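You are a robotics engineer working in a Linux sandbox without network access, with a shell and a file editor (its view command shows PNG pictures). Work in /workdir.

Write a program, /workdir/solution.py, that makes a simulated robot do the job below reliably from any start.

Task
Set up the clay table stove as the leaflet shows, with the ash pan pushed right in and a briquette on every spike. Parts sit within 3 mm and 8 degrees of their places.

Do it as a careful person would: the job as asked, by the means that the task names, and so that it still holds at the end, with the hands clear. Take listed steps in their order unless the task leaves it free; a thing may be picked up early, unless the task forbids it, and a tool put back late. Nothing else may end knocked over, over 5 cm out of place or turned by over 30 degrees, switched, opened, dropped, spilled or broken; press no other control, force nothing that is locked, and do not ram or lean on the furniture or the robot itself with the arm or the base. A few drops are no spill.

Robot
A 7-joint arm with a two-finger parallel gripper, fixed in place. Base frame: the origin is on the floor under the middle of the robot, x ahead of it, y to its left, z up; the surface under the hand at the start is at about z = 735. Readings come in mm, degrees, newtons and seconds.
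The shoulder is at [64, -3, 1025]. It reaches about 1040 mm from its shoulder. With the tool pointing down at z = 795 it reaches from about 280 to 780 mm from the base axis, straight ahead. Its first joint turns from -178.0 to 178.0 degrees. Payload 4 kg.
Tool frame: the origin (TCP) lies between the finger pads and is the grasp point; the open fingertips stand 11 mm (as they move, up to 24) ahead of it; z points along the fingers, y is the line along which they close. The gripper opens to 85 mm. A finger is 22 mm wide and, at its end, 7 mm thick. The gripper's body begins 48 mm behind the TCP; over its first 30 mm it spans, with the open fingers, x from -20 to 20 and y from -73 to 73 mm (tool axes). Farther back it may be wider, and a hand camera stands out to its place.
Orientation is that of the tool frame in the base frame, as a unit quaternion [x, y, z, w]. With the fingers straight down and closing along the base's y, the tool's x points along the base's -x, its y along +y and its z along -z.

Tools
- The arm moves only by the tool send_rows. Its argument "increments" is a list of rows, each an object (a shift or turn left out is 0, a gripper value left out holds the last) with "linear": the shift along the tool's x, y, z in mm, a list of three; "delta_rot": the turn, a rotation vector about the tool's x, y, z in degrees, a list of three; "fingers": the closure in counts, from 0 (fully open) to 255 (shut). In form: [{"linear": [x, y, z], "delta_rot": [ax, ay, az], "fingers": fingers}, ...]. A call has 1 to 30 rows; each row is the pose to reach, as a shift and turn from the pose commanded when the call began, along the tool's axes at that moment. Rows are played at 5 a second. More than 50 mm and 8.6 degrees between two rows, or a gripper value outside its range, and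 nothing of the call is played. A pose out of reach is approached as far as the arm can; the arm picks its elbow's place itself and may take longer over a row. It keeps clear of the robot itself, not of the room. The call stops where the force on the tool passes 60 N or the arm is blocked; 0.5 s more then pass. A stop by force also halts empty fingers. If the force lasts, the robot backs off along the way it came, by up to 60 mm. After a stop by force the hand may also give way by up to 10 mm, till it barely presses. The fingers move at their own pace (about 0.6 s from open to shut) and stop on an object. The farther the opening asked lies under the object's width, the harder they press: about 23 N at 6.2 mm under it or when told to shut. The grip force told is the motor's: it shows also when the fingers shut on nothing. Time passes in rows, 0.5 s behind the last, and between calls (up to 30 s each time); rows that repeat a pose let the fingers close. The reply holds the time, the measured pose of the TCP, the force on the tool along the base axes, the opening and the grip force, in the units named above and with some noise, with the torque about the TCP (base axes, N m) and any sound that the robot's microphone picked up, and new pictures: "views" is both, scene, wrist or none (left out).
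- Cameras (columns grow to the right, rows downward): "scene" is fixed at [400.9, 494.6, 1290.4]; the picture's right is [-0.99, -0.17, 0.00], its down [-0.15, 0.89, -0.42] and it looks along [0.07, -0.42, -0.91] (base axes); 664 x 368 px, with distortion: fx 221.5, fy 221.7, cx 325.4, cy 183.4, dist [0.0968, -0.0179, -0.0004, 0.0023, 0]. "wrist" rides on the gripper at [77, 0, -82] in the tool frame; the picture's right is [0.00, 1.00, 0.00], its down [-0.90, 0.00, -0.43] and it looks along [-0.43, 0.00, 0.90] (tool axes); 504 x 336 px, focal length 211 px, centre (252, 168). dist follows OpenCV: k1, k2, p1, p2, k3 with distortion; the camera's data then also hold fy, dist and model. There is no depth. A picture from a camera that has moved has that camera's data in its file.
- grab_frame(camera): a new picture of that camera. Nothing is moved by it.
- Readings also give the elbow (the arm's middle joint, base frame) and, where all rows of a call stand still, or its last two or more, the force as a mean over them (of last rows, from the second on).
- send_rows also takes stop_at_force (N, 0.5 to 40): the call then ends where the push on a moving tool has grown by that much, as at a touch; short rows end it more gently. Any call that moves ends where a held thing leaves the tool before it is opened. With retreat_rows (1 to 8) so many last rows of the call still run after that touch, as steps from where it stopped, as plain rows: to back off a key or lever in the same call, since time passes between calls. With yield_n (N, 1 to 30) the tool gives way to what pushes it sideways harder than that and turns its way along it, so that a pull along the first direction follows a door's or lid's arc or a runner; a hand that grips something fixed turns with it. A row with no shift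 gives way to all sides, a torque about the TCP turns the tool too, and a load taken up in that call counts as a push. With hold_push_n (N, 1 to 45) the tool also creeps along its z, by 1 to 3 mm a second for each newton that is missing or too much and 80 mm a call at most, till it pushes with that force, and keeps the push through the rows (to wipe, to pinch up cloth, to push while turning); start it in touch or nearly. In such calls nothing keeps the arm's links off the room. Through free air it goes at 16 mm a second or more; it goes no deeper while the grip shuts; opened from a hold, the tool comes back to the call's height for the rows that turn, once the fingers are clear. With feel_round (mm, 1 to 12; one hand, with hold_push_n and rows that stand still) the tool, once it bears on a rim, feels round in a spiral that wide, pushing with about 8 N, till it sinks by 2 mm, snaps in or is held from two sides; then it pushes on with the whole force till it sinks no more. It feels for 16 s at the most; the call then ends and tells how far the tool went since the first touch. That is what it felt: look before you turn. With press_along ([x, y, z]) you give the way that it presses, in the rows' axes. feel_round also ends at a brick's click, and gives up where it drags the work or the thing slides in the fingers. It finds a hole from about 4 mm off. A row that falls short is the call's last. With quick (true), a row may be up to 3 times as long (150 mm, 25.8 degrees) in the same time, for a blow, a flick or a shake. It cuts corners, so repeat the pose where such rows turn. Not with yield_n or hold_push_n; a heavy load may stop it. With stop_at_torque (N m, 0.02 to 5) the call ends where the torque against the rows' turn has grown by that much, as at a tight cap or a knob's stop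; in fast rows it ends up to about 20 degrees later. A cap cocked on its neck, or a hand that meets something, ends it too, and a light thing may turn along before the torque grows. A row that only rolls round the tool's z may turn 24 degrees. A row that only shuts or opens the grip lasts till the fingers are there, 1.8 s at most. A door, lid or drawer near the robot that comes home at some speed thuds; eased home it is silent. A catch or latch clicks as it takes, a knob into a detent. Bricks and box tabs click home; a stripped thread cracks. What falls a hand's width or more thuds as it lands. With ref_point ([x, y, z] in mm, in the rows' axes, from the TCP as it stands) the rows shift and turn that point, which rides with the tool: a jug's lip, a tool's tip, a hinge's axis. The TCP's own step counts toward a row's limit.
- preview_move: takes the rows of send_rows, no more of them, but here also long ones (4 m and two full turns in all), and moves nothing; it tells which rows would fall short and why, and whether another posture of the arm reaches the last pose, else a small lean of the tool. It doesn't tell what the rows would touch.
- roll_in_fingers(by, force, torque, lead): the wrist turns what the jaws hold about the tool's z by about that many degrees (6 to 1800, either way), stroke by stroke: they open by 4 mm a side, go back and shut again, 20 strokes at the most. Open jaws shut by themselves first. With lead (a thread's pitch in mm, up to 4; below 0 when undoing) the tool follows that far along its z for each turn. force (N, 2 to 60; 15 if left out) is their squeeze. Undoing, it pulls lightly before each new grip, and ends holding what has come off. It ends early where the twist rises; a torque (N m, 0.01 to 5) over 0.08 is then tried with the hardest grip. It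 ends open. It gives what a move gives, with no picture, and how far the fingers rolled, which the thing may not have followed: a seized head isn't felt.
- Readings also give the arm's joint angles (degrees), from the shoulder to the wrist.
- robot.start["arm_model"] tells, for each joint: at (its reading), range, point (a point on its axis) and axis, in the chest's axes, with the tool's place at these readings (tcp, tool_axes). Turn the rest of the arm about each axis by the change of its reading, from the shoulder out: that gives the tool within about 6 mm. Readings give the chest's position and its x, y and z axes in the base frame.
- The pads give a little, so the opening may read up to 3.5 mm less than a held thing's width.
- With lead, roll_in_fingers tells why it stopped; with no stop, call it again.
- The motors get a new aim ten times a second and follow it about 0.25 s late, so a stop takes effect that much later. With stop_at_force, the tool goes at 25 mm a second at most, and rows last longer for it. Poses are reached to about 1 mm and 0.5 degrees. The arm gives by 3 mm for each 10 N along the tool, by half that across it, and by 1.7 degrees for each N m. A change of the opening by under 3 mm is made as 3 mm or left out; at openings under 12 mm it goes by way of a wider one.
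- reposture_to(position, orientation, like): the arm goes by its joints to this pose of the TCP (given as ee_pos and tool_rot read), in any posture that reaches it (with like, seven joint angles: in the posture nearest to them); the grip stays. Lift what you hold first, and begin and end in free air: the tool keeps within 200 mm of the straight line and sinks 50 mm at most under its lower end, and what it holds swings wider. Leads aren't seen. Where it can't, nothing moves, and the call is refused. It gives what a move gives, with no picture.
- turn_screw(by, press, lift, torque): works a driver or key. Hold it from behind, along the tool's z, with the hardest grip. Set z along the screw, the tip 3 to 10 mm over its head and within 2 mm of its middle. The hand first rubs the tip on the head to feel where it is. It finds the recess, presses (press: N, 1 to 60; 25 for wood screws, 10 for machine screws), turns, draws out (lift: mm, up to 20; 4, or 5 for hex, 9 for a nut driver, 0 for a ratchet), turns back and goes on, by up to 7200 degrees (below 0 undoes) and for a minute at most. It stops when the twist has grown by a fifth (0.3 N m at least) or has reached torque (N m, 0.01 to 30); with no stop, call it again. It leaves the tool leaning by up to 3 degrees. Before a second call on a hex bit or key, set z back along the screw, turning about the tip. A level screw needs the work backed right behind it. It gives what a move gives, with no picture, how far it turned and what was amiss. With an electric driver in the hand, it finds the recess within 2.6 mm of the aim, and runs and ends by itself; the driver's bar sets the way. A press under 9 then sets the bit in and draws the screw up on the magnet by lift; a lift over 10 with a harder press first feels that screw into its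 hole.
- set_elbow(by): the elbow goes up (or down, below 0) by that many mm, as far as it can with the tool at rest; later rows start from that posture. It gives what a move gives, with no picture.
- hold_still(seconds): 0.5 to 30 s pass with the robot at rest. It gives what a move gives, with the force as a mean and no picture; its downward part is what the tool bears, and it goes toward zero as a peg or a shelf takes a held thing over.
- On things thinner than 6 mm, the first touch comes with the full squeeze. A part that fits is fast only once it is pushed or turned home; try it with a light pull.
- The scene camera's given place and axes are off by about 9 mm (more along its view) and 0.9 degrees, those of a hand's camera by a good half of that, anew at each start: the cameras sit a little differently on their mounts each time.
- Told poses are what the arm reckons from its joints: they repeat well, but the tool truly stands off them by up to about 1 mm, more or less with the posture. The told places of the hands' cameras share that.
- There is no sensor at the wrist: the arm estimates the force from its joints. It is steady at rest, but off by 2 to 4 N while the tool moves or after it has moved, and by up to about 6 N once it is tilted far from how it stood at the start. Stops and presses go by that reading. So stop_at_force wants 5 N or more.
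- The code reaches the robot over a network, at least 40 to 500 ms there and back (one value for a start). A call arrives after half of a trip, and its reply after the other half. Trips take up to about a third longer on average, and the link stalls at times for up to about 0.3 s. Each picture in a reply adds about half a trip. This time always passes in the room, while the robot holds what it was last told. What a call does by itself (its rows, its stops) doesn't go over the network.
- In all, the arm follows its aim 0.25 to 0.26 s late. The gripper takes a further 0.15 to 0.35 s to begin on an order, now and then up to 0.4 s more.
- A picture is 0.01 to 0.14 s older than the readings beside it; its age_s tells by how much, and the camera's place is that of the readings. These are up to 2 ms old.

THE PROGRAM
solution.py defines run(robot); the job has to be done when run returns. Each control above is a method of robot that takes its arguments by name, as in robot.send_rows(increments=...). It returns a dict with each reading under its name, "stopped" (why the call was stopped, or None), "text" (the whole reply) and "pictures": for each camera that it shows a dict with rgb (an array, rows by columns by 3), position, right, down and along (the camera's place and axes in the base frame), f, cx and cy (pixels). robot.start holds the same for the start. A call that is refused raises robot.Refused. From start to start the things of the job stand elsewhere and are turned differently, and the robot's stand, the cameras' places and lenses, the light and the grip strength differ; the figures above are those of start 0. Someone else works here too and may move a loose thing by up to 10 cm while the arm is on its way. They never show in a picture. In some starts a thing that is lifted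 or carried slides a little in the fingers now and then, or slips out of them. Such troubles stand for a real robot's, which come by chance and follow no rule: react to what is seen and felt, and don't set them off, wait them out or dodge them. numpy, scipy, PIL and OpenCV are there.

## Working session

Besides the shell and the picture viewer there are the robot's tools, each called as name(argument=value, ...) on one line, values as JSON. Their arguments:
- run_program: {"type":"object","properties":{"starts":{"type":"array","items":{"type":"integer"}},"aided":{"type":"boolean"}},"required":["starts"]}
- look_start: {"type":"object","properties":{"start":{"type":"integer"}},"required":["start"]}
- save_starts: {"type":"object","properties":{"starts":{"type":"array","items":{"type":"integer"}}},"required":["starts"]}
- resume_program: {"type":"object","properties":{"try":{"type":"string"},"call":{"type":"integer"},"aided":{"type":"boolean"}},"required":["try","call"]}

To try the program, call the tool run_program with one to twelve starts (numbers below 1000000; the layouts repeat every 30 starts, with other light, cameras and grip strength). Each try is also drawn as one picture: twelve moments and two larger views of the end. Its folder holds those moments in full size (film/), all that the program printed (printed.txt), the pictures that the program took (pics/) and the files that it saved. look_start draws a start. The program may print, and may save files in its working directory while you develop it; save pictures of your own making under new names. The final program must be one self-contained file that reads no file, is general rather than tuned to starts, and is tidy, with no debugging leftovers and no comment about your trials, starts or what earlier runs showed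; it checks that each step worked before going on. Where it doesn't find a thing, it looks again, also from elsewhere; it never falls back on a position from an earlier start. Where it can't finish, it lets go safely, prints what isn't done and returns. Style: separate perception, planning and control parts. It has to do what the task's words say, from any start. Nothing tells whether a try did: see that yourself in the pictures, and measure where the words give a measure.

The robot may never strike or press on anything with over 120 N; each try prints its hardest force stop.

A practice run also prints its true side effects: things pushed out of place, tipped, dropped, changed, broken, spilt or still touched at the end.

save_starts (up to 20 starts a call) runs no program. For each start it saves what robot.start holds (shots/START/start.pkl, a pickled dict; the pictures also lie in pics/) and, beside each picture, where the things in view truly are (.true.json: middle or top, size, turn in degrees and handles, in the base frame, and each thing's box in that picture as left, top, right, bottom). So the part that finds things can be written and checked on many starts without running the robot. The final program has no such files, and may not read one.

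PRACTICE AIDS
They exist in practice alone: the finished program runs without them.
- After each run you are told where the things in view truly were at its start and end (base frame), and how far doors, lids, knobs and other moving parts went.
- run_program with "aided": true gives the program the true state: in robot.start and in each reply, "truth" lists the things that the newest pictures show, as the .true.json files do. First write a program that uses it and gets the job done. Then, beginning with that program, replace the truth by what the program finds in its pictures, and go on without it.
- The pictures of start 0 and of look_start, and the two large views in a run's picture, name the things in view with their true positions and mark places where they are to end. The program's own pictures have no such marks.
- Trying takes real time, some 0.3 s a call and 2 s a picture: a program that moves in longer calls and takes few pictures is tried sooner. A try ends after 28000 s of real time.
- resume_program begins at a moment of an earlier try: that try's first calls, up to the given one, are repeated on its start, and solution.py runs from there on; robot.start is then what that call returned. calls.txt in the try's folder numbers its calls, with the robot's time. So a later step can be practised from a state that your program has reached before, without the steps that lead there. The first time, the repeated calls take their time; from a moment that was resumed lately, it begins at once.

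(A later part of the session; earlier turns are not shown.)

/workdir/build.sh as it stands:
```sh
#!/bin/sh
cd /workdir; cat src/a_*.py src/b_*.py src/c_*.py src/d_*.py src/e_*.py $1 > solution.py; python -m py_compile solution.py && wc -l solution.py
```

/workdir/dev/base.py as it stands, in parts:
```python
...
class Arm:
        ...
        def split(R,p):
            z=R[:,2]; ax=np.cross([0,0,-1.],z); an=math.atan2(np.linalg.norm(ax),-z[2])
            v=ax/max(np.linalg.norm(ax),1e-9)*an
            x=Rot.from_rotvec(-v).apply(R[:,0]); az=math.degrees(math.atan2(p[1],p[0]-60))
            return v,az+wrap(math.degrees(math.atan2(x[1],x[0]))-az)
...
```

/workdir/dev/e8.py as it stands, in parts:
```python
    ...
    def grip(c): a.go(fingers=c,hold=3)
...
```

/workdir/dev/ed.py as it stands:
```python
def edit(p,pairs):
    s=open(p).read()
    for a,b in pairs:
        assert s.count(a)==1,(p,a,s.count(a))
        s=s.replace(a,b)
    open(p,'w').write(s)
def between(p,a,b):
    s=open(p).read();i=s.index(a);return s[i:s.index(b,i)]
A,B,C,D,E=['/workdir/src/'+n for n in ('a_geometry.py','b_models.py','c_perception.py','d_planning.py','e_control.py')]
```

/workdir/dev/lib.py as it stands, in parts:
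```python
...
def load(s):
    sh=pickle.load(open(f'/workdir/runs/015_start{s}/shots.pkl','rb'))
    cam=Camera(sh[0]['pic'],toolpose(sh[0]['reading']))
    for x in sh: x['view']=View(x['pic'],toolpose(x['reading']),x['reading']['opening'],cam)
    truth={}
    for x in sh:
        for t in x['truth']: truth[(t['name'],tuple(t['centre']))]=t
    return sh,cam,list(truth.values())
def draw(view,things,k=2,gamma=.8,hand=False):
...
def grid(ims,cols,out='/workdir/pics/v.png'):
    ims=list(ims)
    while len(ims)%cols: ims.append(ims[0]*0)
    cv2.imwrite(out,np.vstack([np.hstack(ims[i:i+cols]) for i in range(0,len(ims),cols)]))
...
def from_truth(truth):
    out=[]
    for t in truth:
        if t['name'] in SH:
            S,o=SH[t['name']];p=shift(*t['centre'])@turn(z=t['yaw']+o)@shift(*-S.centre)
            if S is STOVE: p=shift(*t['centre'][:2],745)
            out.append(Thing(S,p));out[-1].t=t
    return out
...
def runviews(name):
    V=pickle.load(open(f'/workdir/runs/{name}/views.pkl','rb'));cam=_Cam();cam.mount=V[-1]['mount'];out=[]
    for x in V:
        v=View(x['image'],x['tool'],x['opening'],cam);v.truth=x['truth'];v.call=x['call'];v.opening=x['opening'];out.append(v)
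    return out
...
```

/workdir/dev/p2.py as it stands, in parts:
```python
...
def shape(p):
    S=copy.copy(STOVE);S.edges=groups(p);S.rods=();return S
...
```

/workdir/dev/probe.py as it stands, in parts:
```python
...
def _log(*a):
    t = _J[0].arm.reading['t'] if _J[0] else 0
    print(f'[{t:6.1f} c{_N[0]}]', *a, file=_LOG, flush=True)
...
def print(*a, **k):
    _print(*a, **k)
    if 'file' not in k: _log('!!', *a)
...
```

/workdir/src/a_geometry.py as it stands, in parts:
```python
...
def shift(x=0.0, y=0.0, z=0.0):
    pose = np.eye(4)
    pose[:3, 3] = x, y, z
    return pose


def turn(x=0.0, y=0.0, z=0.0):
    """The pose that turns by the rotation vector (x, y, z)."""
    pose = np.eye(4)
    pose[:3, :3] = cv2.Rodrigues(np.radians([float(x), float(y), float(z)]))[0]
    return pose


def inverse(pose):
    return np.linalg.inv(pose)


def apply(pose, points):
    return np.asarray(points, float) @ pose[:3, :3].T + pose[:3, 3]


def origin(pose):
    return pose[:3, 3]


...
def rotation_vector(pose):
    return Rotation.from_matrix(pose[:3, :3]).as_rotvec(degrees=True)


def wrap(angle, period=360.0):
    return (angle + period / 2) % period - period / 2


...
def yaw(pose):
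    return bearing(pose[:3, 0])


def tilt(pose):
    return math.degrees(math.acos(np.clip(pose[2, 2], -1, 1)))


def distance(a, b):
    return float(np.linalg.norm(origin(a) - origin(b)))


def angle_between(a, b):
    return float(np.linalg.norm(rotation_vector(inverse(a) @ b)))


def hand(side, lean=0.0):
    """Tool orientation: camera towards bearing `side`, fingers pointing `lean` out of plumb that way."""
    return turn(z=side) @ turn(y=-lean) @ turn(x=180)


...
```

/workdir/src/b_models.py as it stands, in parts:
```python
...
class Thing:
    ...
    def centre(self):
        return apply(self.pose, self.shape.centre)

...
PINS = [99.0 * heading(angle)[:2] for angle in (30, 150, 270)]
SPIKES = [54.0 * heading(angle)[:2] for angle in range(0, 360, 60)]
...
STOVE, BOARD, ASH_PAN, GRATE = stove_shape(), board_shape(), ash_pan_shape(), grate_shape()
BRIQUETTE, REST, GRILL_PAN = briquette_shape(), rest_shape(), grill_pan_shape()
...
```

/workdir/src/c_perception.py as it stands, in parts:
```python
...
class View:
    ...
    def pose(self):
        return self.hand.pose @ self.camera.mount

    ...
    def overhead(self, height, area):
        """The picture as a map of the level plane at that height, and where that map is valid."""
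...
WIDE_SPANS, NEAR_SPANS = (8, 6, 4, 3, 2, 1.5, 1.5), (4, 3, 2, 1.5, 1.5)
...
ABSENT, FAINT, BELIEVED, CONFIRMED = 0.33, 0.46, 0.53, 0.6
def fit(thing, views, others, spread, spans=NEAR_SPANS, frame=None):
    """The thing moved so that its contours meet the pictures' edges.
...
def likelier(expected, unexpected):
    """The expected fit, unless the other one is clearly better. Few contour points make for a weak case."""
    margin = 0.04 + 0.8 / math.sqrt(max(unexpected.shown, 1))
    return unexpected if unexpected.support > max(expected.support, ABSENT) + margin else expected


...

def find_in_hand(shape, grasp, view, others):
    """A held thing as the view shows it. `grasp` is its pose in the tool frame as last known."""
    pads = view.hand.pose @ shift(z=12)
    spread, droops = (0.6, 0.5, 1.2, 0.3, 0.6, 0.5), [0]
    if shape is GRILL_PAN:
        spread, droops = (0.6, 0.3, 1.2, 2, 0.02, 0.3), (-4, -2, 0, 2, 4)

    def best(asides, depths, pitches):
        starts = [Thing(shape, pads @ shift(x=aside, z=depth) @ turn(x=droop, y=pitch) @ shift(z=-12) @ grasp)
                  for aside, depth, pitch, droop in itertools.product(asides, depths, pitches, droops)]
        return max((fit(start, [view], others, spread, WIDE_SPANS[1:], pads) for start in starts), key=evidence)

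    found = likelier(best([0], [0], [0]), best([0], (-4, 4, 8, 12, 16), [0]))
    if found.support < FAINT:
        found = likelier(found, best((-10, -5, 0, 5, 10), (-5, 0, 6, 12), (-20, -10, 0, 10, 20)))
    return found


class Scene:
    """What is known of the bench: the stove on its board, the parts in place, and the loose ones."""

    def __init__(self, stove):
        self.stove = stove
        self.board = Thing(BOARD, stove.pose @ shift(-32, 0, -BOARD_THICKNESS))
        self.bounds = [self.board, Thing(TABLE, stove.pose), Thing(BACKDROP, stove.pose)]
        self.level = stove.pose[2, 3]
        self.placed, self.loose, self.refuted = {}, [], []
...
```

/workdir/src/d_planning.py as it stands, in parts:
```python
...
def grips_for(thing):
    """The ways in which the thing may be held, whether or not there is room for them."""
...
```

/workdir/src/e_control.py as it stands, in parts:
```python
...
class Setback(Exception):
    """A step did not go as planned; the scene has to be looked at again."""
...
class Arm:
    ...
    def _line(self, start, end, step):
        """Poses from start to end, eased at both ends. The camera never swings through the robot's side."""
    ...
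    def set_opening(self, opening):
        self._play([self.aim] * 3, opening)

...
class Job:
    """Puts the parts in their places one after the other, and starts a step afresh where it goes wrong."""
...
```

```bash
cd /workdir/dev && cat > chk.py <<'E'
from lib import *
import re
for d in sorted(glob.glob(f'/workdir/runs/{sys.argv[1]}*')):
    V=pickle.load(open(d+'/views.pkl','rb'));log=open(d+'/log.txt').read();last={}
    S=None
    for x in V:
        for t in x['truth'] or []:
            if t['name']=='clay table stove': S=np.array(t['centre'][:2])
    if S is None: continue
    sp={'ash pan':[(-38,0,772)],'spiked grate':[(0,0,822)],'short charcoal briquette':[(*s,822) for s in SPIKES],'pan rest':[(*s,858) for s in PINS],'domed grill pan':[(0,0,901)]}
    per={'ash pan':(360,-90),'spiked grate':(60,30),'short charcoal briquette':(60,30),'domed grill pan':(180,90)}
    for x in V:
        for t in x['truth'] or []:
            for i,p in enumerate(sp.get(t['name'],[])):
                e=np.array(t['centre'])-np.r_[S,0]-p
                if np.linalg.norm(e)<25: last[t['name'],i]=(np.linalg.norm(e),abs(wrap(t['yaw']-per[t['name']][1],per[t['name']][0])) if t['name'] in per else 0,t['tilt'])
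    print(d[-11:],len(last),' '.join(f'{k[0].split()[-1][:3]}:{v[0]:.1f}/{v[1]:.0f}/{v[2]}' for k,v in last.items()),'letgo',len(re.findall('let go',log)),'str',len(re.findall('straightened',log)),'oor',len(re.findall('out of reach',log)))
E
python chk.py 021; grep -v "^      " ../runs/021_start39/log.txt | head -48 | cut -c1-220
```

```text
021_start31 12 pan:0.0/0/0 gra:0.0/0/0 bri:0.0/0/0 bri:0.2/0/0 bri:1.0/0/0 bri:1.6/0/0 bri:0.2/0/0 bri:1.0/0/0 res:0.6/0/0 res:0.9/0/0 res:1.0/0/0 pan:1.0/0/0 letgo 12 str 1 oor 0
021_start32 12 pan:1.0/0/0 gra:1.0/0/0 bri:1.4/0/0 bri:0.2/0/0 bri:0.8/0/0 bri:1.2/0/0 bri:0.8/0/0 bri:1.4/0/180 res:0.6/0/0 res:0.6/0/0 res:0.0/0/0 pan:1.0/0/0 letgo 14 str 2 oor 0
021_start34 12 pan:0.0/0/0 gra:0.0/1/0 bri:1.0/0/0 bri:0.2/0/0 bri:0.2/0/0 bri:0.2/0/0 bri:0.2/0/0 bri:0.0/0/0 res:0.6/0/0 res:0.9/0/0 res:0.0/0/0 pan:1.0/0/0 letgo 12 str 2 oor 0
021_start37 12 pan:1.4/0/0 gra:1.4/0/0 bri:1.0/0/0 bri:1.0/0/0 bri:0.2/0/0 bri:1.6/0/0 bri:1.3/0/0 bri:1.0/0/0 res:0.6/0/0 res:0.9/0/0 res:0.0/0/0 pan:1.0/0/0 letgo 12 str 2 oor 0
021_start39 12 pan:1.0/0/0 gra:1.0/0/0 bri:0.0/0/0 bri:0.2/0/0 bri:1.3/0/0 bri:1.0/0/0 bri:2.0/1/0 bri:1.0/0/0 res:0.6/0/0 res:0.9/0/0 res:0.0/0/0 pan:1.0/0/0 letgo 15 str 4 oor 0
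021_start40 12 pan:1.0/0/0 gra:1.0/0/0 bri:0.0/0/0 bri:0.2/0/0 bri:0.8/0/0 bri:0.2/0/0 bri:0.8/0/0 bri:0.0/0/0 res:0.6/0/0 res:0.9/0/0 res:1.0/0/0 pan:0.0/1/0 letgo 12 str 2 oor 0
[   8.2 c1] straightened [5.9, 25.9, -1.4, 68.9, 0.7, 73.4, -0.2]
[  73.6 c23] found (v9) stove [622.2 144.6 800. ] tilt 0.1 yaw 0.2 sup 0.81/1621 
[  73.6 c23] plan ('ash pan', array([490.8, -39.6, 759.2]), 2.2, (array([0., 5., 0.]), 90.39446473706897), 0.2304300115724135, 40)
[  99.4 c26] follow v10 True ash pan [490.3 -39.7 759.1] tilt 0.0 yaw 90.2 sup 0.82/86  ERR [ 0.3 -0.7 -0.9] tt 0
[ 120.0 c35] in hand v11 ash pan sup 0.62/74 slide [ 0.3 -0.7  4.5] [ 0.  -1.5 -0.5] w 18.2  ERR [-0.8  1.4  1.7] tt 5
[ 128.8 c38] in hand v12 ash pan sup 0.64/74 slide [-0.   0.2  0.7] [-0.  -0.1 -0.2] w 18.2  ERR [-0.3  1.5  0.8] tt 3
[ 134.4 c43]   reply stopped in row 6: the force on the tool changed by as much as was asked; the commanded pose now lies on the row's line, as far along as the tool got [340.4, 143.4, 794.3] [-1.2, 0.7, -0.4] 18.2 stopp
[ 139.8 c45] in hand v13 ash pan sup 0.70/74 slide [-0.3  0.2  0.2] [ 0.1 -0.2 -0.1] w 18.2  ERR [-0.6  1.2  0.7] tt 3
[ 142.6 c47] in hand v14 ash pan sup 0.70/76 slide [0.1 0.  0. ] [ 0.  -0.3 -0.1] w 18.2  ERR [-0.7  1.  -0.1] tt 3
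[ 148.3 c52]   reply stopped in row 6: the force on the tool changed by as much as was asked; the commanded pose now lies on the row's line, as far along as the tool got [340.3, 143.6, 794.1] [-1.0, 1.8, -1.0] 18.2 stopp
[ 152.4 c53] !! ash pan: the ash pan would not go into its place
[ 167.8 c56] let go ash pan [490.6 -39.6 758. ] [1.0, -0.1, 3.2] [-17.7, 40.2, -5.2, 106.7, 10.8, 32.9, 93.9]
[ 218.6 c73] found (v20) stove [622.2 144.6 800. ] tilt 0.1 yaw 0.2 sup 0.81/1621 
[ 218.6 c73] plan ('ash pan', array([490.7, -39.8, 758.2]), 2.2, (array([0. , 4.7, 0. ]), 89.37203620459951), 0.2304300115724135, 40)
[ 238.0 c75] follow v21 True ash pan [491.  -39.7 758.2] tilt 0.3 yaw 89.1 sup 0.85/86  ERR [-0.  -0.7 -1.8] tt 0
[ 258.9 c84] in hand v22 ash pan sup 0.62/74 slide [ 0.2 -0.1  2.3] [-0.1 -0.5  0.3] w 18.2  ERR [-1.   0.5  2.5] tt 4
[ 267.6 c87] in hand v23 ash pan sup 0.61/74 slide [ 0.1 -0.4  1.9] [ 0.  -0.6 -0.3] w 18.2  ERR [-0.9  1.6  0.8] tt 4
[ 273.5 c92]   reply stopped in row 6: the force on the tool changed by as much as was asked; the commanded pose now lies on the row's line, as far along as the tool got [339.7, 142.3, 792.5] [-1.4, 1.2, 0.0] 18.2 stoppe
[ 278.8 c94] in hand v24 ash pan sup 0.68/74 slide [-0.  -0.  -0.4] [-0.  -0.4 -0.2] w 18.2  ERR [-1.2  1.1  0.2] tt 3
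[ 281.6 c96] in hand v25 ash pan sup 0.72/74 slide [ 0.2 -0.   0. ] [-0.  -0.4 -0.1] w 18.2  ERR [-0.8  0.8  0.3] tt 3
[ 287.4 c101]   reply stopped in row 6: the force on the tool changed by as much as was asked; the commanded pose now lies on the row's line, as far along as the tool got [339.5, 143.1, 791.1] [-0.1, 0.9, -1.1] 18.2 stop
[ 291.5 c102] !! ash pan: the ash pan would not go into its place
[ 303.3 c105]   reply stopped in row 13: the force on the tool changed by as much as was asked; the commanded pose now lies on the row's line, as far along as the tool got [489.6, -121.0, 772.9] [-2.5, 2.3, 3.6] 18.2 sto
[ 307.1 c105] let go ash pan [490.9 -38.9 758.7] [-2.5, 2.3, 3.6] [-13.3, 40.2, 2.0, 106.8, 1.2, 32.4, 102.5]
[ 333.6 c113] straightened [3.8, 25.6, 0.1, 69.1, -0.3, 73.2, 0.3]
[ 367.3 c124] found (v31) stove [622.2 144.6 800. ] tilt 0.1 yaw 0.2 sup 0.81/1621 
[ 367.3 c124] plan ('ash pan', array([492.1, -39.5, 758.8]), 2.2, (array([0.2, 4.3, 0. ]), 89.12371251066031), 0.2304300115724135, 40)
[ 386.9 c126] follow v32 True ash pan [491.9 -39.6 758.8] tilt 0.8 yaw 88.7 sup 0.84/86  ERR [ 0.9 -0.6 -1.2] tt 0
[ 407.6 c135] in hand v33 ash pan sup 0.69/74 slide [ 0.4  0.4 -0.2] [ 0.1 -0.4 -0.1] w 18.2  ERR [-0.4 -0.5 -1.4] tt 1
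[ 416.3 c138] in hand v34 ash pan sup 0.74/74 slide [0.3 0.1 0.1] [ 0.2 -0.4 -0.1] w 18.2  ERR [-0.8  0.6 -2.1] tt 0
[ 430.6 c144] let go ash pan [534.  144.1 774.6] [-3.4, -0.7, 6.4] [16.0, 38.0, -5.1, 108.1, 3.8, 36.8, -23.3]
[ 441.3 c149]   reply stopped in row 20: the force on the tool changed by as much as was asked; the commanded pose now lies on the row's line, as far along as the tool got [472.5, 143.6, 792.4] [-1.8, 0.5, 1.3] 0.0 stopp
[ 467.0 c156] seated v37 ash pan [582.7 145.8 771.3] tilt 0.3 yaw 0.3 sup 0.75/267 moved [-1.   1.3  0.1]  ERR [-1.3  0.8 -0.7] tt 0
[ 467.0 c156] seated v37 ash pan [536.  145.3 774.4] tilt 0.7 yaw 0.7 sup 0.38/291 moved [ 2.   1.2 -0.1]  ERR [-48.    0.3   2.4] tt 0
[ 467.0 c156]    errors ash pan [1.7 0.3]
[ 467.0 c156] plan ('grate', array([652.7, -90. , 774.9]), 0.0, (array([ -0.5, -15.2,   0. ]), 0.3373361331586858), 30.227963403315186, 44)
[ 473.6 c158] straightened [3.3, 25.8, -0.3, 68.8, -0.1, 73.5, 0.2]
[ 477.8 c160] follow v38 True grate [652.4 -90.4 774.9] tilt 0.6 yaw 30.3 sup 0.83/172  ERR [ 0.4  0.6 -1.1] tt 0
[ 495.4 c169] in hand v39 grate sup 0.87/145 slide [ 1.2 -0.1  0. ] [ 0.3 -0.2 -0.1] w 17.5  ERR [ 0.4  0.5 -0.5] tt 0
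[ 495.4 c169]    drift [1.2 0.6 0.1]
[ 500.3 c172] in hand v40 grate sup 0.90/145 slide [ 0.2  0.1 -0. ] [ 0.1 -0.2  0. ] w 17.5  ERR [ 0.1  0.8 -1.2] tt 0
[ 500.3 c172]    drift [0.9 0.6 0. ]
[ 511.3 c177] let go grate [623.9 145.3 821.7] [0.2, 1.0, 0.0] [5.9, 38.4, -9.2, 92.2, 2.2, 34.6, 16.3]
[ 533.0 c185] seated v43 grate [623.1 144.9 821.5] tilt 0.1 yaw 0.1 sup 0.77/636 moved [0.9 0.3 0.5]  ERR [ 0.1  0.9 -0.5] tt 0
[ 533.0 c185] seated v43 grate [623.1 144.9 822. ] tilt 0.1 yaw 60.1 sup 0.76/636 moved [-0.8 -0.4  0.3]  ERR [0.1 0.9 0. ] tt 0
[ 533.0 c185]    errors grate [1.  0.2]
[ 533.0 c185] plan ('briquette', array([ 616.1, -245.5,  770. ]), 0.0, (array([ -0.1, -12.1,   0. ]), -39.14173001618642), 0.2244161792828774, 56.7)
[ 539.6 c187] follow v44 True briquette [ 615.6 -246.   769.9] tilt 0.1 yaw 22.2 sup 0.97/61  ERR [ 0.6 -0.  -1.1] tt 0
```

```bash
cd /workdir/dev && python - <<'X'
from ed import *
edit(C,[(between(C,'def find_in_hand','class Scene:'),'''# How parts give in the fingers: the spread of a fit along the tool's axes, and the axis about which they droop.
SITTING_FAST = ((0.6, 0.5, 1.2, 0.3, 0.6, 0.5), None)
DROOPING = {GRILL_PAN: ((0.6, 0.3, 1.2, 2, 0.02, 0.3), (1, 0, 0)), ASH_PAN: ((0.6, 0.3, 1.2, 0.1, 3, 0.3), (0, 1, 0))}


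def find_in_hand(shape, grasp, view, others):
    """A held thing as the view shows it. `grasp` is its pose in the tool frame as last known."""
    pads = view.hand.pose @ shift(z=12)
    spread, axis = DROOPING.get(shape, SITTING_FAST)
    droops = [turn(*angle * np.array(axis)) for angle in range(-6, 7, 2)] if axis else [turn()]

    def best(asides, depths, turns):
        starts = [Thing(shape, pads @ shift(x=aside, z=depth) @ rotation @ shift(z=-12) @ grasp)
                  for aside, depth, rotation in itertools.product(asides, depths, turns)]
        return max((fit(start, [view], others, spread, WIDE_SPANS[1:], pads) for start in starts), key=evidence)

    found = likelier(best([0], [0], droops), best([0], (-4, 4, 8, 12, 16), droops))
    if found.support < FAINT:
        found = likelier(found, best((-10, -5, 0, 5, 10), (-5, 0, 6, 12), [turn(y=y) for y in range(-20, 21, 10)]))
    return found


''')])
X
cat > r13.py <<'E'
from lib import *
import re
exec(open('/workdir/src/d_planning.py').read())
ims=[]
for r in ('021_start39','021_start31','021_start32','021_start37','021_start34','021_start40','020_start36','020_start38','020_start55'):
    V=runviews(r);log=open(f'/workdir/runs/{r}/log.txt').read()
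    h=re.findall(r'in hand v(\d+) ash',log)
    for n in list(map(int,h))[:10]:
        t0=time.time()
        T=[t for t in from_truth(V[n].truth) if t.shape is ASH_PAN][0]
        g=min(grips_for(T),key=lambda g:angle_between(T.pose@g.tool,V[n].hand.pose)+distance(T.pose@g.tool,V[n].hand.pose))
        if r=='021_start39': g=list(grips_for(T))[6]
        q=find_in_hand(ASH_PAN,inverse(g.tool),V[n],[]);gg=inverse(V[n].hand.pose)@q.pose
        print(r,n,round(q.support,2),q.centre-T.centre,round(wrap(yaw(q.pose)-yaw(T.pose),360),1),'tilt',round(tilt(q.pose),1),T.t['tilt'],'pads',apply(gg@g.tool,(0,0,12))-(0,0,12),rotation_vector(gg@g.tool),round(time.time()-t0,1))
        if n in (11,14,22,34) and r=='021_start39': ims.append(draw(V[n],[q],2,.8))
grid(ims,2)
E
python r13.py
```

```text
021_start39 11 0.79 [0.25 0.88 0.05] 0.2 tilt 4.4 5 pads [ 1.33 -0.06  0.08] [ 0.03 -4.26 -0.08] 0.3
021_start39 12 0.76 [ 0.34  1.07 -0.27] 0.6 tilt 2.4 3 pads [ 0.8  -0.02  0.62] [ 0.02 -3.96 -0.08] 0.3
021_start39 13 0.78 [ 0.09  0.52 -1.01] 0.6 tilt 2.9 3 pads [0.56 0.35 0.93] [ 0.04 -4.3  -0.02] 0.3
021_start39 14 0.78 [-0.1   0.32 -1.7 ] 0.6 tilt 2.8 3 pads [0.56 0.35 0.94] [ 0.04 -4.28 -0.02] 0.3
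021_start39 22 0.76 [-0.45  0.16 -1.66] 0.2 tilt 4.2 4 pads [ 1.14  0.28 -0.57] [ 0.05 -4.48  0.02] 0.3
021_start39 23 0.74 [-0.34  0.8  -1.45] -0.3 tilt 3.7 4 pads [ 1.09  0.29 -0.42] [ 0.05 -4.41  0.02] 0.3
021_start39 24 0.72 [-0.83  0.31 -1.88] 0.2 tilt 3.0 3 pads [ 0.92  0.26 -0.58] [ 0.04 -4.13  0.04] 0.3
021_start39 25 0.73 [-0.58  0.78  0.17] 0.5 tilt 1.2 3 pads [ 0.82 -0.08 -0.38] [ 0.01 -2.63 -0.24] 0.3
021_start39 33 0.76 [-0.    0.17  0.21] 0.5 tilt 0.5 1 pads [ 0.47 -0.08 -1.52] [ 0.01 -0.51 -0.15] 0.3
021_start39 34 0.81 [-0.78  1.25 -0.67] 0.6 tilt 0.4 0 pads [ 0.35 -0.01 -1.3 ] [ 0.02 -0.55 -0.12] 0.3
021_start31 11 0.86 [-0.4  -0.86  0.53] -0.5 tilt 0.5 1 pads [-0.04  0.34 -0.34] [-0.   -0.65  0.16] 0.3
021_start31 12 0.83 [-0.19 -0.18  0.76] 0.1 tilt 0.4 0 pads [ 0.11  0.33 -0.58] [ 0.01 -0.87  0.14] 0.3
021_start32 14 0.4 [-0.09 -2.81 -9.58] -0.2 tilt 6.8 1 pads [-0.53 -0.15 -0.25] [0.   6.89 0.08] 0.8
021_start32 15 0.68 [-0.41 -0.77 -3.93] 0.0 tilt 3.0 1 pads [0.43 0.2  9.2 ] [-0.01 -2.84 -0.12] 0.2
021_start32 17 0.75 [-0.17  0.81  0.9 ] 0.3 tilt 1.5 0 pads [-0.02 -0.03 -0.66] [ 0.03  1.39 -0.42] 0.3
021_start32 18 0.73 [-0.8  -0.7  -1.78] -0.1 tilt 0.3 0 pads [-0.09  0.45 -0.31] [ 0.06 -0.41 -0.01] 0.3
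021_start37 11 0.83 [-1.35  0.1  -1.23] -0.4 tilt 0.2 1 pads [ 0.21  0.22 -0.12] [0.   0.31 0.05] 0.3
021_start37 12 0.83 [-1.35 -0.15 -1.05] -0.4 tilt 0.6 1 pads [ 0.25  0.24 -0.11] [0.01 0.28 0.07] 0.3
021_start34 11 0.72 [-1.18  0.16 -0.37] 0.5 tilt 0.4 0 pads [ 0.1   0.27 -0.02] [ 0.03 -0.08 -0.02] 0.3
021_start34 12 0.74 [-0.59  0.23 -0.36] -0.1 tilt 0.3 1 pads [ 0.07  0.28 -0.  ] [ 0.02 -0.1  -0.02] 0.3
021_start40 11 0.74 [-0.32 -0.25  0.42] 0.1 tilt 3.7 4 pads [0.03 0.27 1.49] [ 0.05 -3.63  0.1 ] 0.3
021_start40 12 0.8 [-0.65 -0.35 -0.43] -0.5 tilt 1.9 2 pads [0.08 0.27 1.15] [ 0.05 -3.9   0.11] 0.3
021_start40 13 0.78 [-0.1  -0.25  0.15] 0.2 tilt 1.7 2 pads [0.09 0.19 1.1 ] [ 0.03 -3.79  0.08] 0.3
021_start40 14 0.78 [-0.25 -0.19  0.05] 0.2 tilt 1.4 1 pads [0.07 0.12 1.14] [ 0.02 -3.78  0.13] 0.3
020_start36 11 0.78 [-0.21  0.36 -0.82] -0.0 tilt 2.1 2 pads [ 0.5  -0.03  0.74] [ 0.01 -2.39  0.04] 0.3
020_start36 12 0.77 [-0.13  0.68 -1.55] 0.4 tilt 1.6 2 pads [0.5  0.   0.63] [ 0.02 -2.49  0.02] 0.3
020_start38 11 0.8 [-0.86 -0.83  0.21] -0.3 tilt 0.3 0 pads [ 0.25  0.11 -0.02] [ 0.02 -0.19  0.04] 0.3
020_start38 12 0.77 [-0.3   0.04  0.44] 0.3 tilt 0.4 0 pads [0.23 0.15 0.06] [ 0.03 -0.14  0.04] 0.3
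020_start55 11 0.84 [-0.65 -0.54  0.44] -0.1 tilt 0.4 0 pads [-0.91  0.02  0.15] [ 0.03 -0.62  0.12] 0.3
020_start55 12 0.82 [-0.16  0.06  0.85] -0.1 tilt 0.4 0 pads [-0.93  0.04  0.28] [ 0.03 -0.59  0.1 ] 0.3
```

View /workdir/pics/v.png

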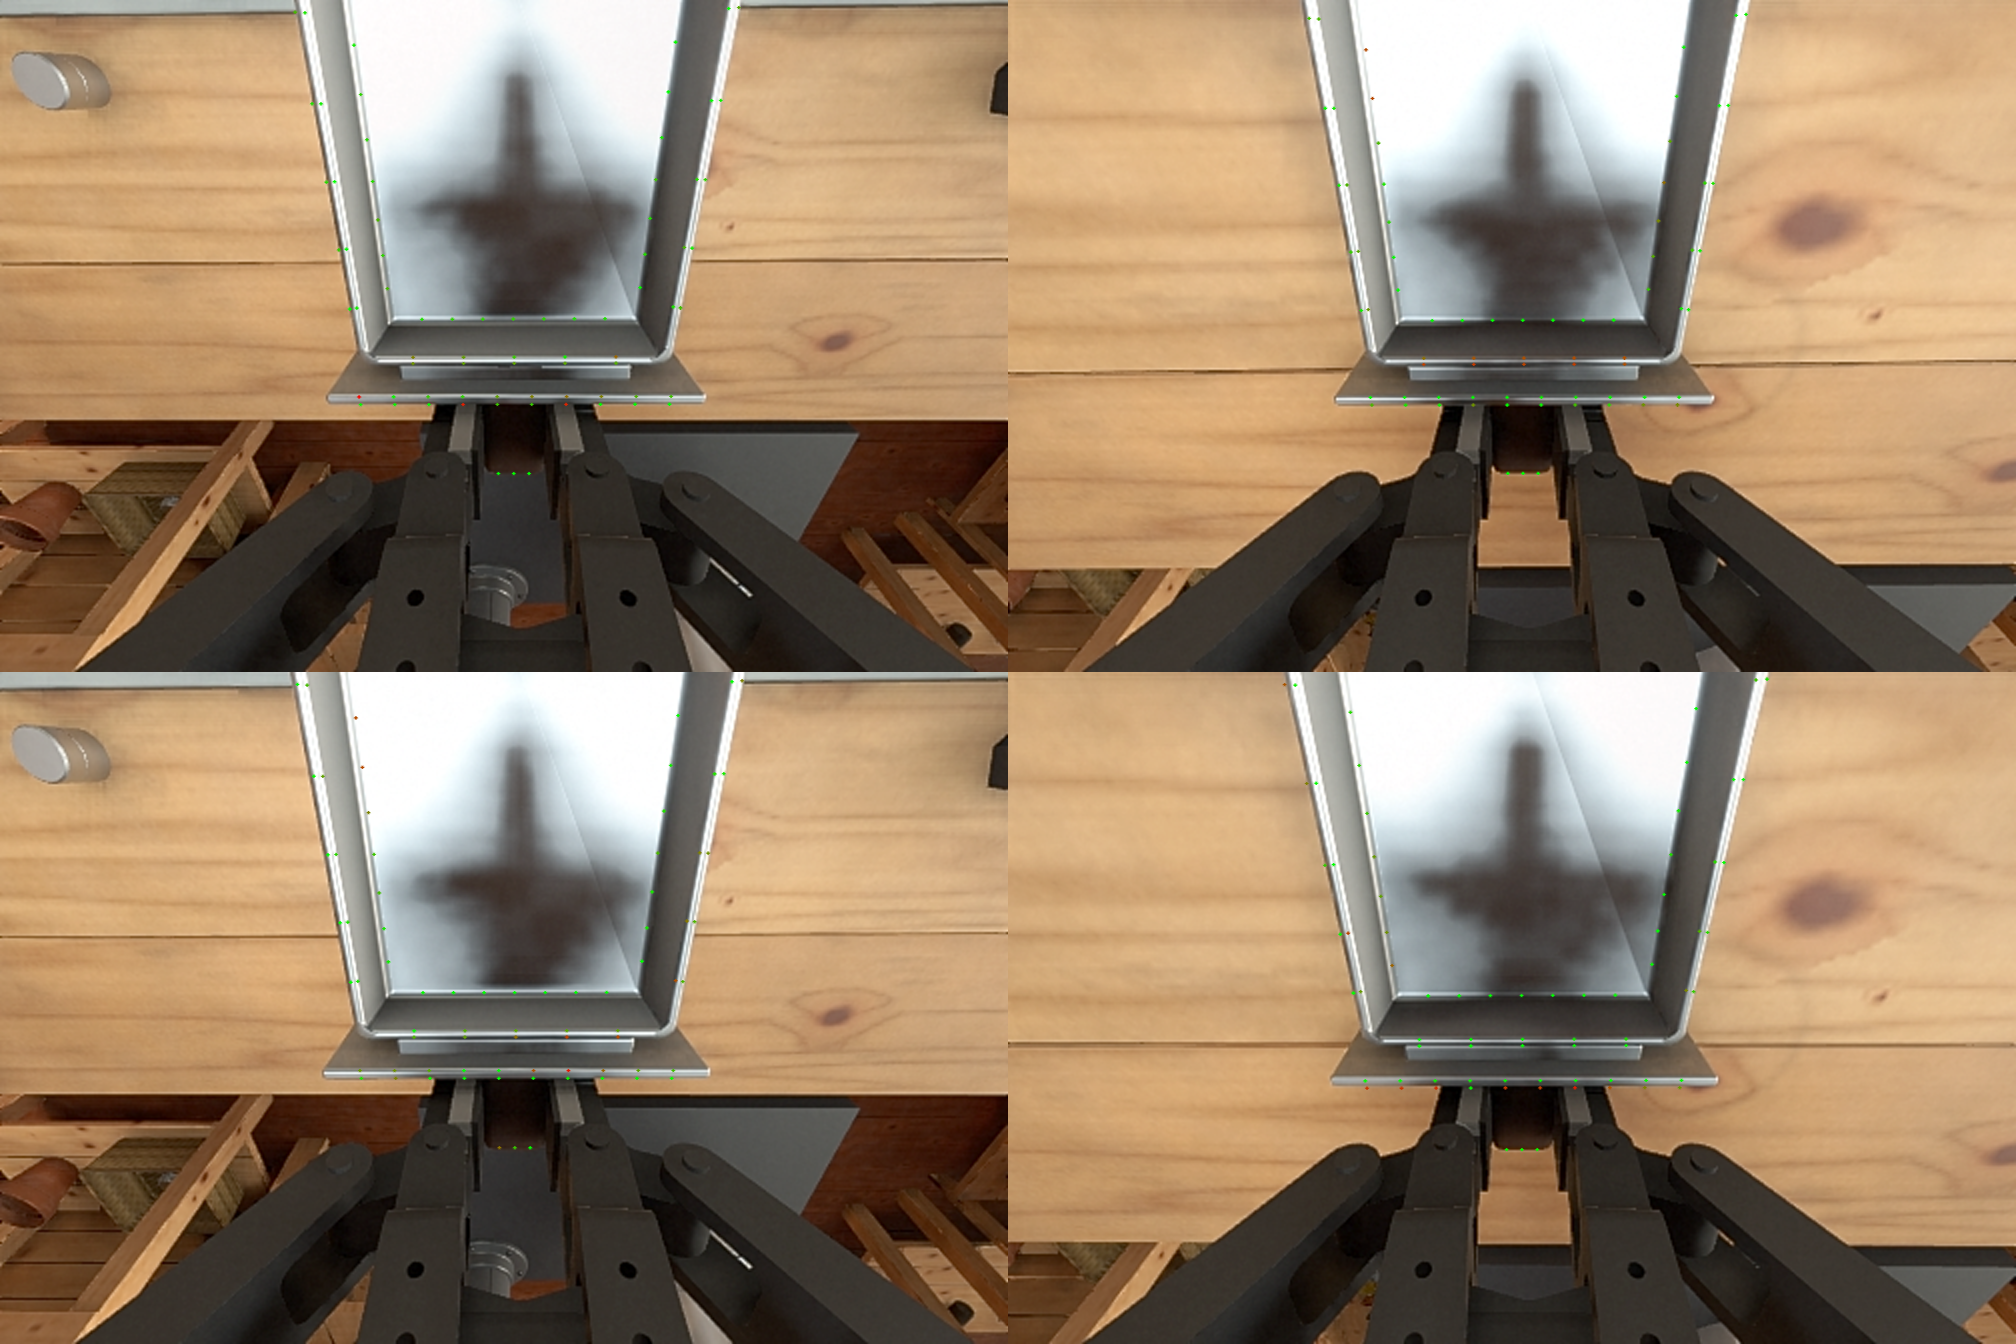

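```bash
cd /workdir && cat > dev/fault.py <<'E'

# ---- injected drops (practice only) ----
_DROPS = {'ash pan': 1, 'grate': 1, 'briquette': 1, 'pan rest': 3, 'grill pan': 1}
_take = Job.take
def _take_and_drop(j, thing, grip):
    _take(j, thing, grip)
    if _DROPS.get(thing.shape.name, 0) > 0 and tilt(thing.pose) < 10:
        _DROPS[thing.shape.name] -= 1
        arm = j.arm; poses = arm._line(arm.aim, j.overhead(arm.aim), 45)
        steps = [inverse(arm.aim) @ p for p in poses + [poses[-1]] * 4]
        k = int(np.random.default_rng(int(thing.centre[0] * 100)).integers(0, len(poses)))
        rows = [{'linear': origin(s).tolist(), 'delta_rot': rotation_vector(s).tolist(), 'fingers': 255 if i < k else int(np.interp(grip.width + 12, arm.OPENINGS, arm.COUNTS))} for i, s in enumerate(steps)]
        arm.reading = arm.robot.send_rows(increments=rows); arm.aim = arm.pose
        arm.set_opening(0); _log('DROPPED', thing.shape.name, k, len(poses))
        raise Setback('injected drop')
Job.take = _take_and_drop
E
./build.sh "dev/probe.py dev/fault.py"
```

```text
1707 solution.py
```

run_program(starts=[42,43,44,45], aided=true)

```text
start 42: the program ran to its end; ended at 1368 s after 573 calls; force stops 0; side effects: none; picture: runs/022_start42/film.png
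truly, at the start (base frame, mm): ash pan middle [540.0, 11.0, 760.0], turned 0.0 degrees; spiked grate middle [702.0, -41.0, 776.0], turned -60.0 degrees; short charcoal briquette middle [495.0, -196.0, 771.0], turned -54.0 degrees; short charcoal briquette middle [595.0, -196.0, 771.0], turned -79.0 degrees; short charcoal briquette middle [665.0, -196.0, 771.0], turned -68.0 degrees; short charcoal briquette middle [770.0, -208.0, 771.0], turned -174.0 degrees; short charcoal briquette middle [520.0, -126.0, 771.0], turned -46.0 degrees; short charcoal briquette middle [588.0, -131.0, 771.0], turned -35.0 degrees; pan rest middle [508.0, 384.0, 758.0], turned -90.0 degrees; pan rest middle [534.0, 340.0, 758.0], turned 130.0 degrees; pan rest middle [508.0, 272.0, 758.0], turned -90.0 degrees; domed grill pan middle [638.0, 499.0, 775.0], turned 0.0 degrees
truly, at the end (base frame, mm): ash pan middle [634.0, 194.0, 772.0], turned -90.0 degrees; pan rest middle [671.0, 95.0, 858.0], turned -120.0 degrees; domed grill pan middle [672.0, 193.0, 901.0], turned -90.0 degrees; clay table stove middle [672.0, 194.0, 801.0], turned -90.0 degrees; stove kit board middle [640.0, 194.0, 748.0], turned -90.0 degrees
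ash pan: injected drop
grate: injected drop
briquette 1: injected drop
briquette 6: a move was stopped (stopped in row 5: the held thing left the tool; the commanded pose is now the measured one)
pan rest 1: injected drop
pan rest 1: injected drop
pan rest 1: injected drop
grill pan: injected drop
The stove is set up.

start 43: the program ran to its end; ended at 2018 s after 762 calls; force stops 0; side effects: none; picture: runs/022_start43/film.png
truly, at the start (base frame, mm): ash pan middle [490.0, 11.0, 760.0], turned 0.0 degrees; spiked grate middle [652.0, -41.0, 776.0], turned -60.0 degrees; short charcoal briquette middle [458.0, -162.0, 771.0], turned 5.0 degrees; short charcoal briquette middle [545.0, -196.0, 771.0], turned -79.0 degrees; short charcoal briquette middle [615.0, -196.0, 771.0], turned -68.0 degrees; short charcoal briquette middle [682.0, -211.0, 771.0], turned 32.0 degrees; short charcoal briquette middle [407.0, -93.0, 761.0], turned 90.0 degrees; short charcoal briquette middle [538.0, -131.0, 771.0], turned -35.0 degrees; pan rest middle [537.0, 340.0, 758.0], turned 29.0 degrees; pan rest middle [405.0, 431.0, 748.0], turned -12.0 degrees; pan rest middle [458.0, 272.0, 758.0], turned -90.0 degrees; domed grill pan middle [588.0, 499.0, 775.0], turned 0.0 degrees
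truly, at the end (base frame, mm): ash pan middle [583.0, 192.0, 772.0], turned -89.0 degrees; spiked grate middle [623.0, 194.0, 822.0], turned -30.0 degrees; short charcoal briquette middle [650.0, 147.0, 822.0], turned -30.0 degrees; short charcoal briquette middle [596.0, 241.0, 822.0], turned -90.0 degrees; short charcoal briquette middle [676.0, 194.0, 822.0], turned -30.0 degrees; short charcoal briquette middle [569.0, 194.0, 822.0], turned 150.0 degrees; short charcoal briquette middle [650.0, 241.0, 822.0], turned 150.0 degrees; short charcoal briquette middle [596.0, 147.0, 822.0], turned 30.0 degrees; pan rest middle [537.0, 243.0, 858.0], turned 89.0 degrees; pan rest middle [708.0, 244.0, 858.0], turned 17.0 degrees; pan rest middle [489.0, 215.0, 757.0], turned 178.0 degrees; domed grill pan middle [588.0, 499.0, 775.0], turned 0.0 degrees; clay table stove middle [622.0, 194.0, 801.0], turned -90.0 degrees; stove kit board middle [590.0, 194.0, 748.0], turned -90.0 degrees
ash pan: injected drop
grate: injected drop
briquette 1: injected drop
pan rest 1: things are not where they were around the pan rest
pan rest 1: injected drop
pan rest 1: things are not where they were around the pan rest
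pan rest 1: things are not where they were around the pan rest
pan rest 1: things are not where they were around the pan rest
pan rest 1: injected drop
pan rest 1: injected drop
pan rest 3: there is no way to take the pan rest
pan rest 3: there is no way to take the pan rest
pan rest 3: there is no way to take the pan rest
pan rest 3: there is no way to take the pan rest
pan rest 3: there is no way to take the pan rest
pan rest 3: there is no way to take the pan rest
pan rest 3: there is no way to take the pan rest
pan rest 3: there is no way to take the pan rest
Stopped: the pan rest 3 could not be put in its place. Not put in place: pan rest 3, grill pan.

start 44: the program ran to its end; ended at 1579 s after 595 calls; force stops 0; side effects: mk coal3 was dropped, not set down; mk grate was dropped, not set down; mk pan was dropped, not set down; mk rest2 was dropped, not set down; picture: runs/022_start44/film.png
truly, at the start (base frame, mm): ash pan middle [490.0, 11.0, 760.0], turned 0.0 degrees; spiked grate middle [652.0, -41.0, 776.0], turned -60.0 degrees; short charcoal briquette middle [475.0, -196.0, 771.0], turned -90.0 degrees; short charcoal briquette middle [545.0, -196.0, 771.0], turned -79.0 degrees; short charcoal briquette middle [615.0, -196.0, 771.0], turned -68.0 degrees; short charcoal briquette middle [685.0, -196.0, 771.0], turned -57.0 degrees; short charcoal briquette middle [470.0, -126.0, 771.0], turned -46.0 degrees; short charcoal briquette middle [538.0, -131.0, 771.0], turned -35.0 degrees; pan rest middle [371.0, 431.0, 748.0], turned -120.0 degrees; pan rest middle [478.0, 359.0, 758.0], turned 127.0 degrees; pan rest middle [458.0, 272.0, 758.0], turned -90.0 degrees; domed grill pan middle [584.0, 545.0, 775.0],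 turned -94.0 degrees; clay table stove middle [622.0, 194.0, 801.0], turned -90.0 degrees; stove kit board middle [590.0, 194.0, 748.0], turned -90.0 degrees
truly, at the end (base frame, mm): ash pan middle [584.0, 195.0, 772.0], turned -90.0 degrees; pan rest middle [537.0, 244.0, 858.0], turned -98.0 degrees; domed grill pan middle [623.0, 194.0, 901.0], turned -90.0 degrees; clay table stove middle [622.0, 194.0, 801.0], turned -90.0 degrees; stove kit board middle [590.0, 194.0, 748.0], turned -90.0 degrees
ash pan: a move was stopped (stopped in row 5: the held thing left the tool; the commanded pose is now the measured one)
ash pan: injected drop
grate: injected drop
briquette 1: injected drop
pan rest 1: injected drop
pan rest 1: a move was stopped (stopped in row 5: the held thing left the tool; the commanded pose is now the measured one)
pan rest 1: injected drop
pan rest 1: injected drop
grill pan: injected drop
The stove is set up.

start 45: the program ran to its end; ended at 1603 s after 651 calls; force stops 0; side effects: none; picture: runs/022_start45/film.png
truly, at the start (base frame, mm): ash pan middle [490.0, 161.0, 760.0], turned 0.0 degrees; spiked grate middle [652.0, 109.0, 776.0], turned -60.0 degrees; short charcoal briquette middle [442.0, -38.0, 771.0], turned 92.0 degrees; short charcoal briquette middle [545.0, -46.0, 771.0], turned -79.0 degrees; short charcoal briquette middle [615.0, -46.0, 771.0], turned -68.0 degrees; short charcoal briquette middle [685.0, -46.0, 771.0], turned -57.0 degrees; short charcoal briquette middle [384.0, 86.0, 761.0], turned -48.0 degrees; short charcoal briquette middle [538.0, 19.0, 771.0], turned -35.0 degrees; pan rest middle [385.0, 581.0, 748.0], turned 3.0 degrees; pan rest middle [493.0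, 486.0, 758.0], turned -16.0 degrees; pan rest middle [458.0, 422.0, 758.0], turned -90.0 degrees; domed grill pan middle [588.0, 649.0, 775.0], turned 0.0 degrees
truly, at the end (base frame, mm): ash pan middle [584.0, 344.0, 772.0], turned -90.0 degrees; spiked grate middle [622.0, 345.0, 822.0], turned -30.0 degrees; short charcoal briquette middle [650.0, 391.0, 822.0], turned 150.0 degrees; short charcoal briquette middle [595.0, 298.0, 822.0], turned 30.0 degrees; short charcoal briquette middle [649.0, 298.0, 822.0], turned -150.0 degrees; short charcoal briquette middle [675.0, 344.0, 822.0], turned -30.0 degrees; short charcoal briquette middle [596.0, 391.0, 822.0], turned 30.0 degrees; short charcoal briquette middle [568.0, 344.0, 822.0], turned -30.0 degrees; pan rest middle [375.0, 661.0, 747.0], turned -18.0 degrees; pan rest middle [511.0, 535.0, 758.0], turned -23.0 degrees; pan rest middle [708.0, 394.0, 858.0], turned -120.0 degrees; domed grill pan middle [588.0, 649.0, 775.0], turned 0.0 degrees; stove kit board middle [590.0, 344.0, 748.0], turned -90.0 degrees; clay table stove middle [622.0, 344.0, 801.0], turned -90.0 degrees
ash pan: injected drop
grate: injected drop
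briquette 1: injected drop
pan rest 1: injected drop
pan rest 1: injected drop
pan rest 1: injected drop
pan rest 2: there is no way to take the pan rest
pan rest 2: there is no way to take the pan rest
pan rest 2: there is no way to take the pan rest
pan rest 2: there is no way to take the pan rest
pan rest 2: there is no way to take the pan rest
pan rest 2: there is no way to take the pan rest
pan rest 2: there is no way to take the pan rest
pan rest 2: there is no way to take the pan rest
Stopped: the pan rest 2 could not be put in its place. Not put in place: pan rest 2, pan rest 3, grill pan.
```

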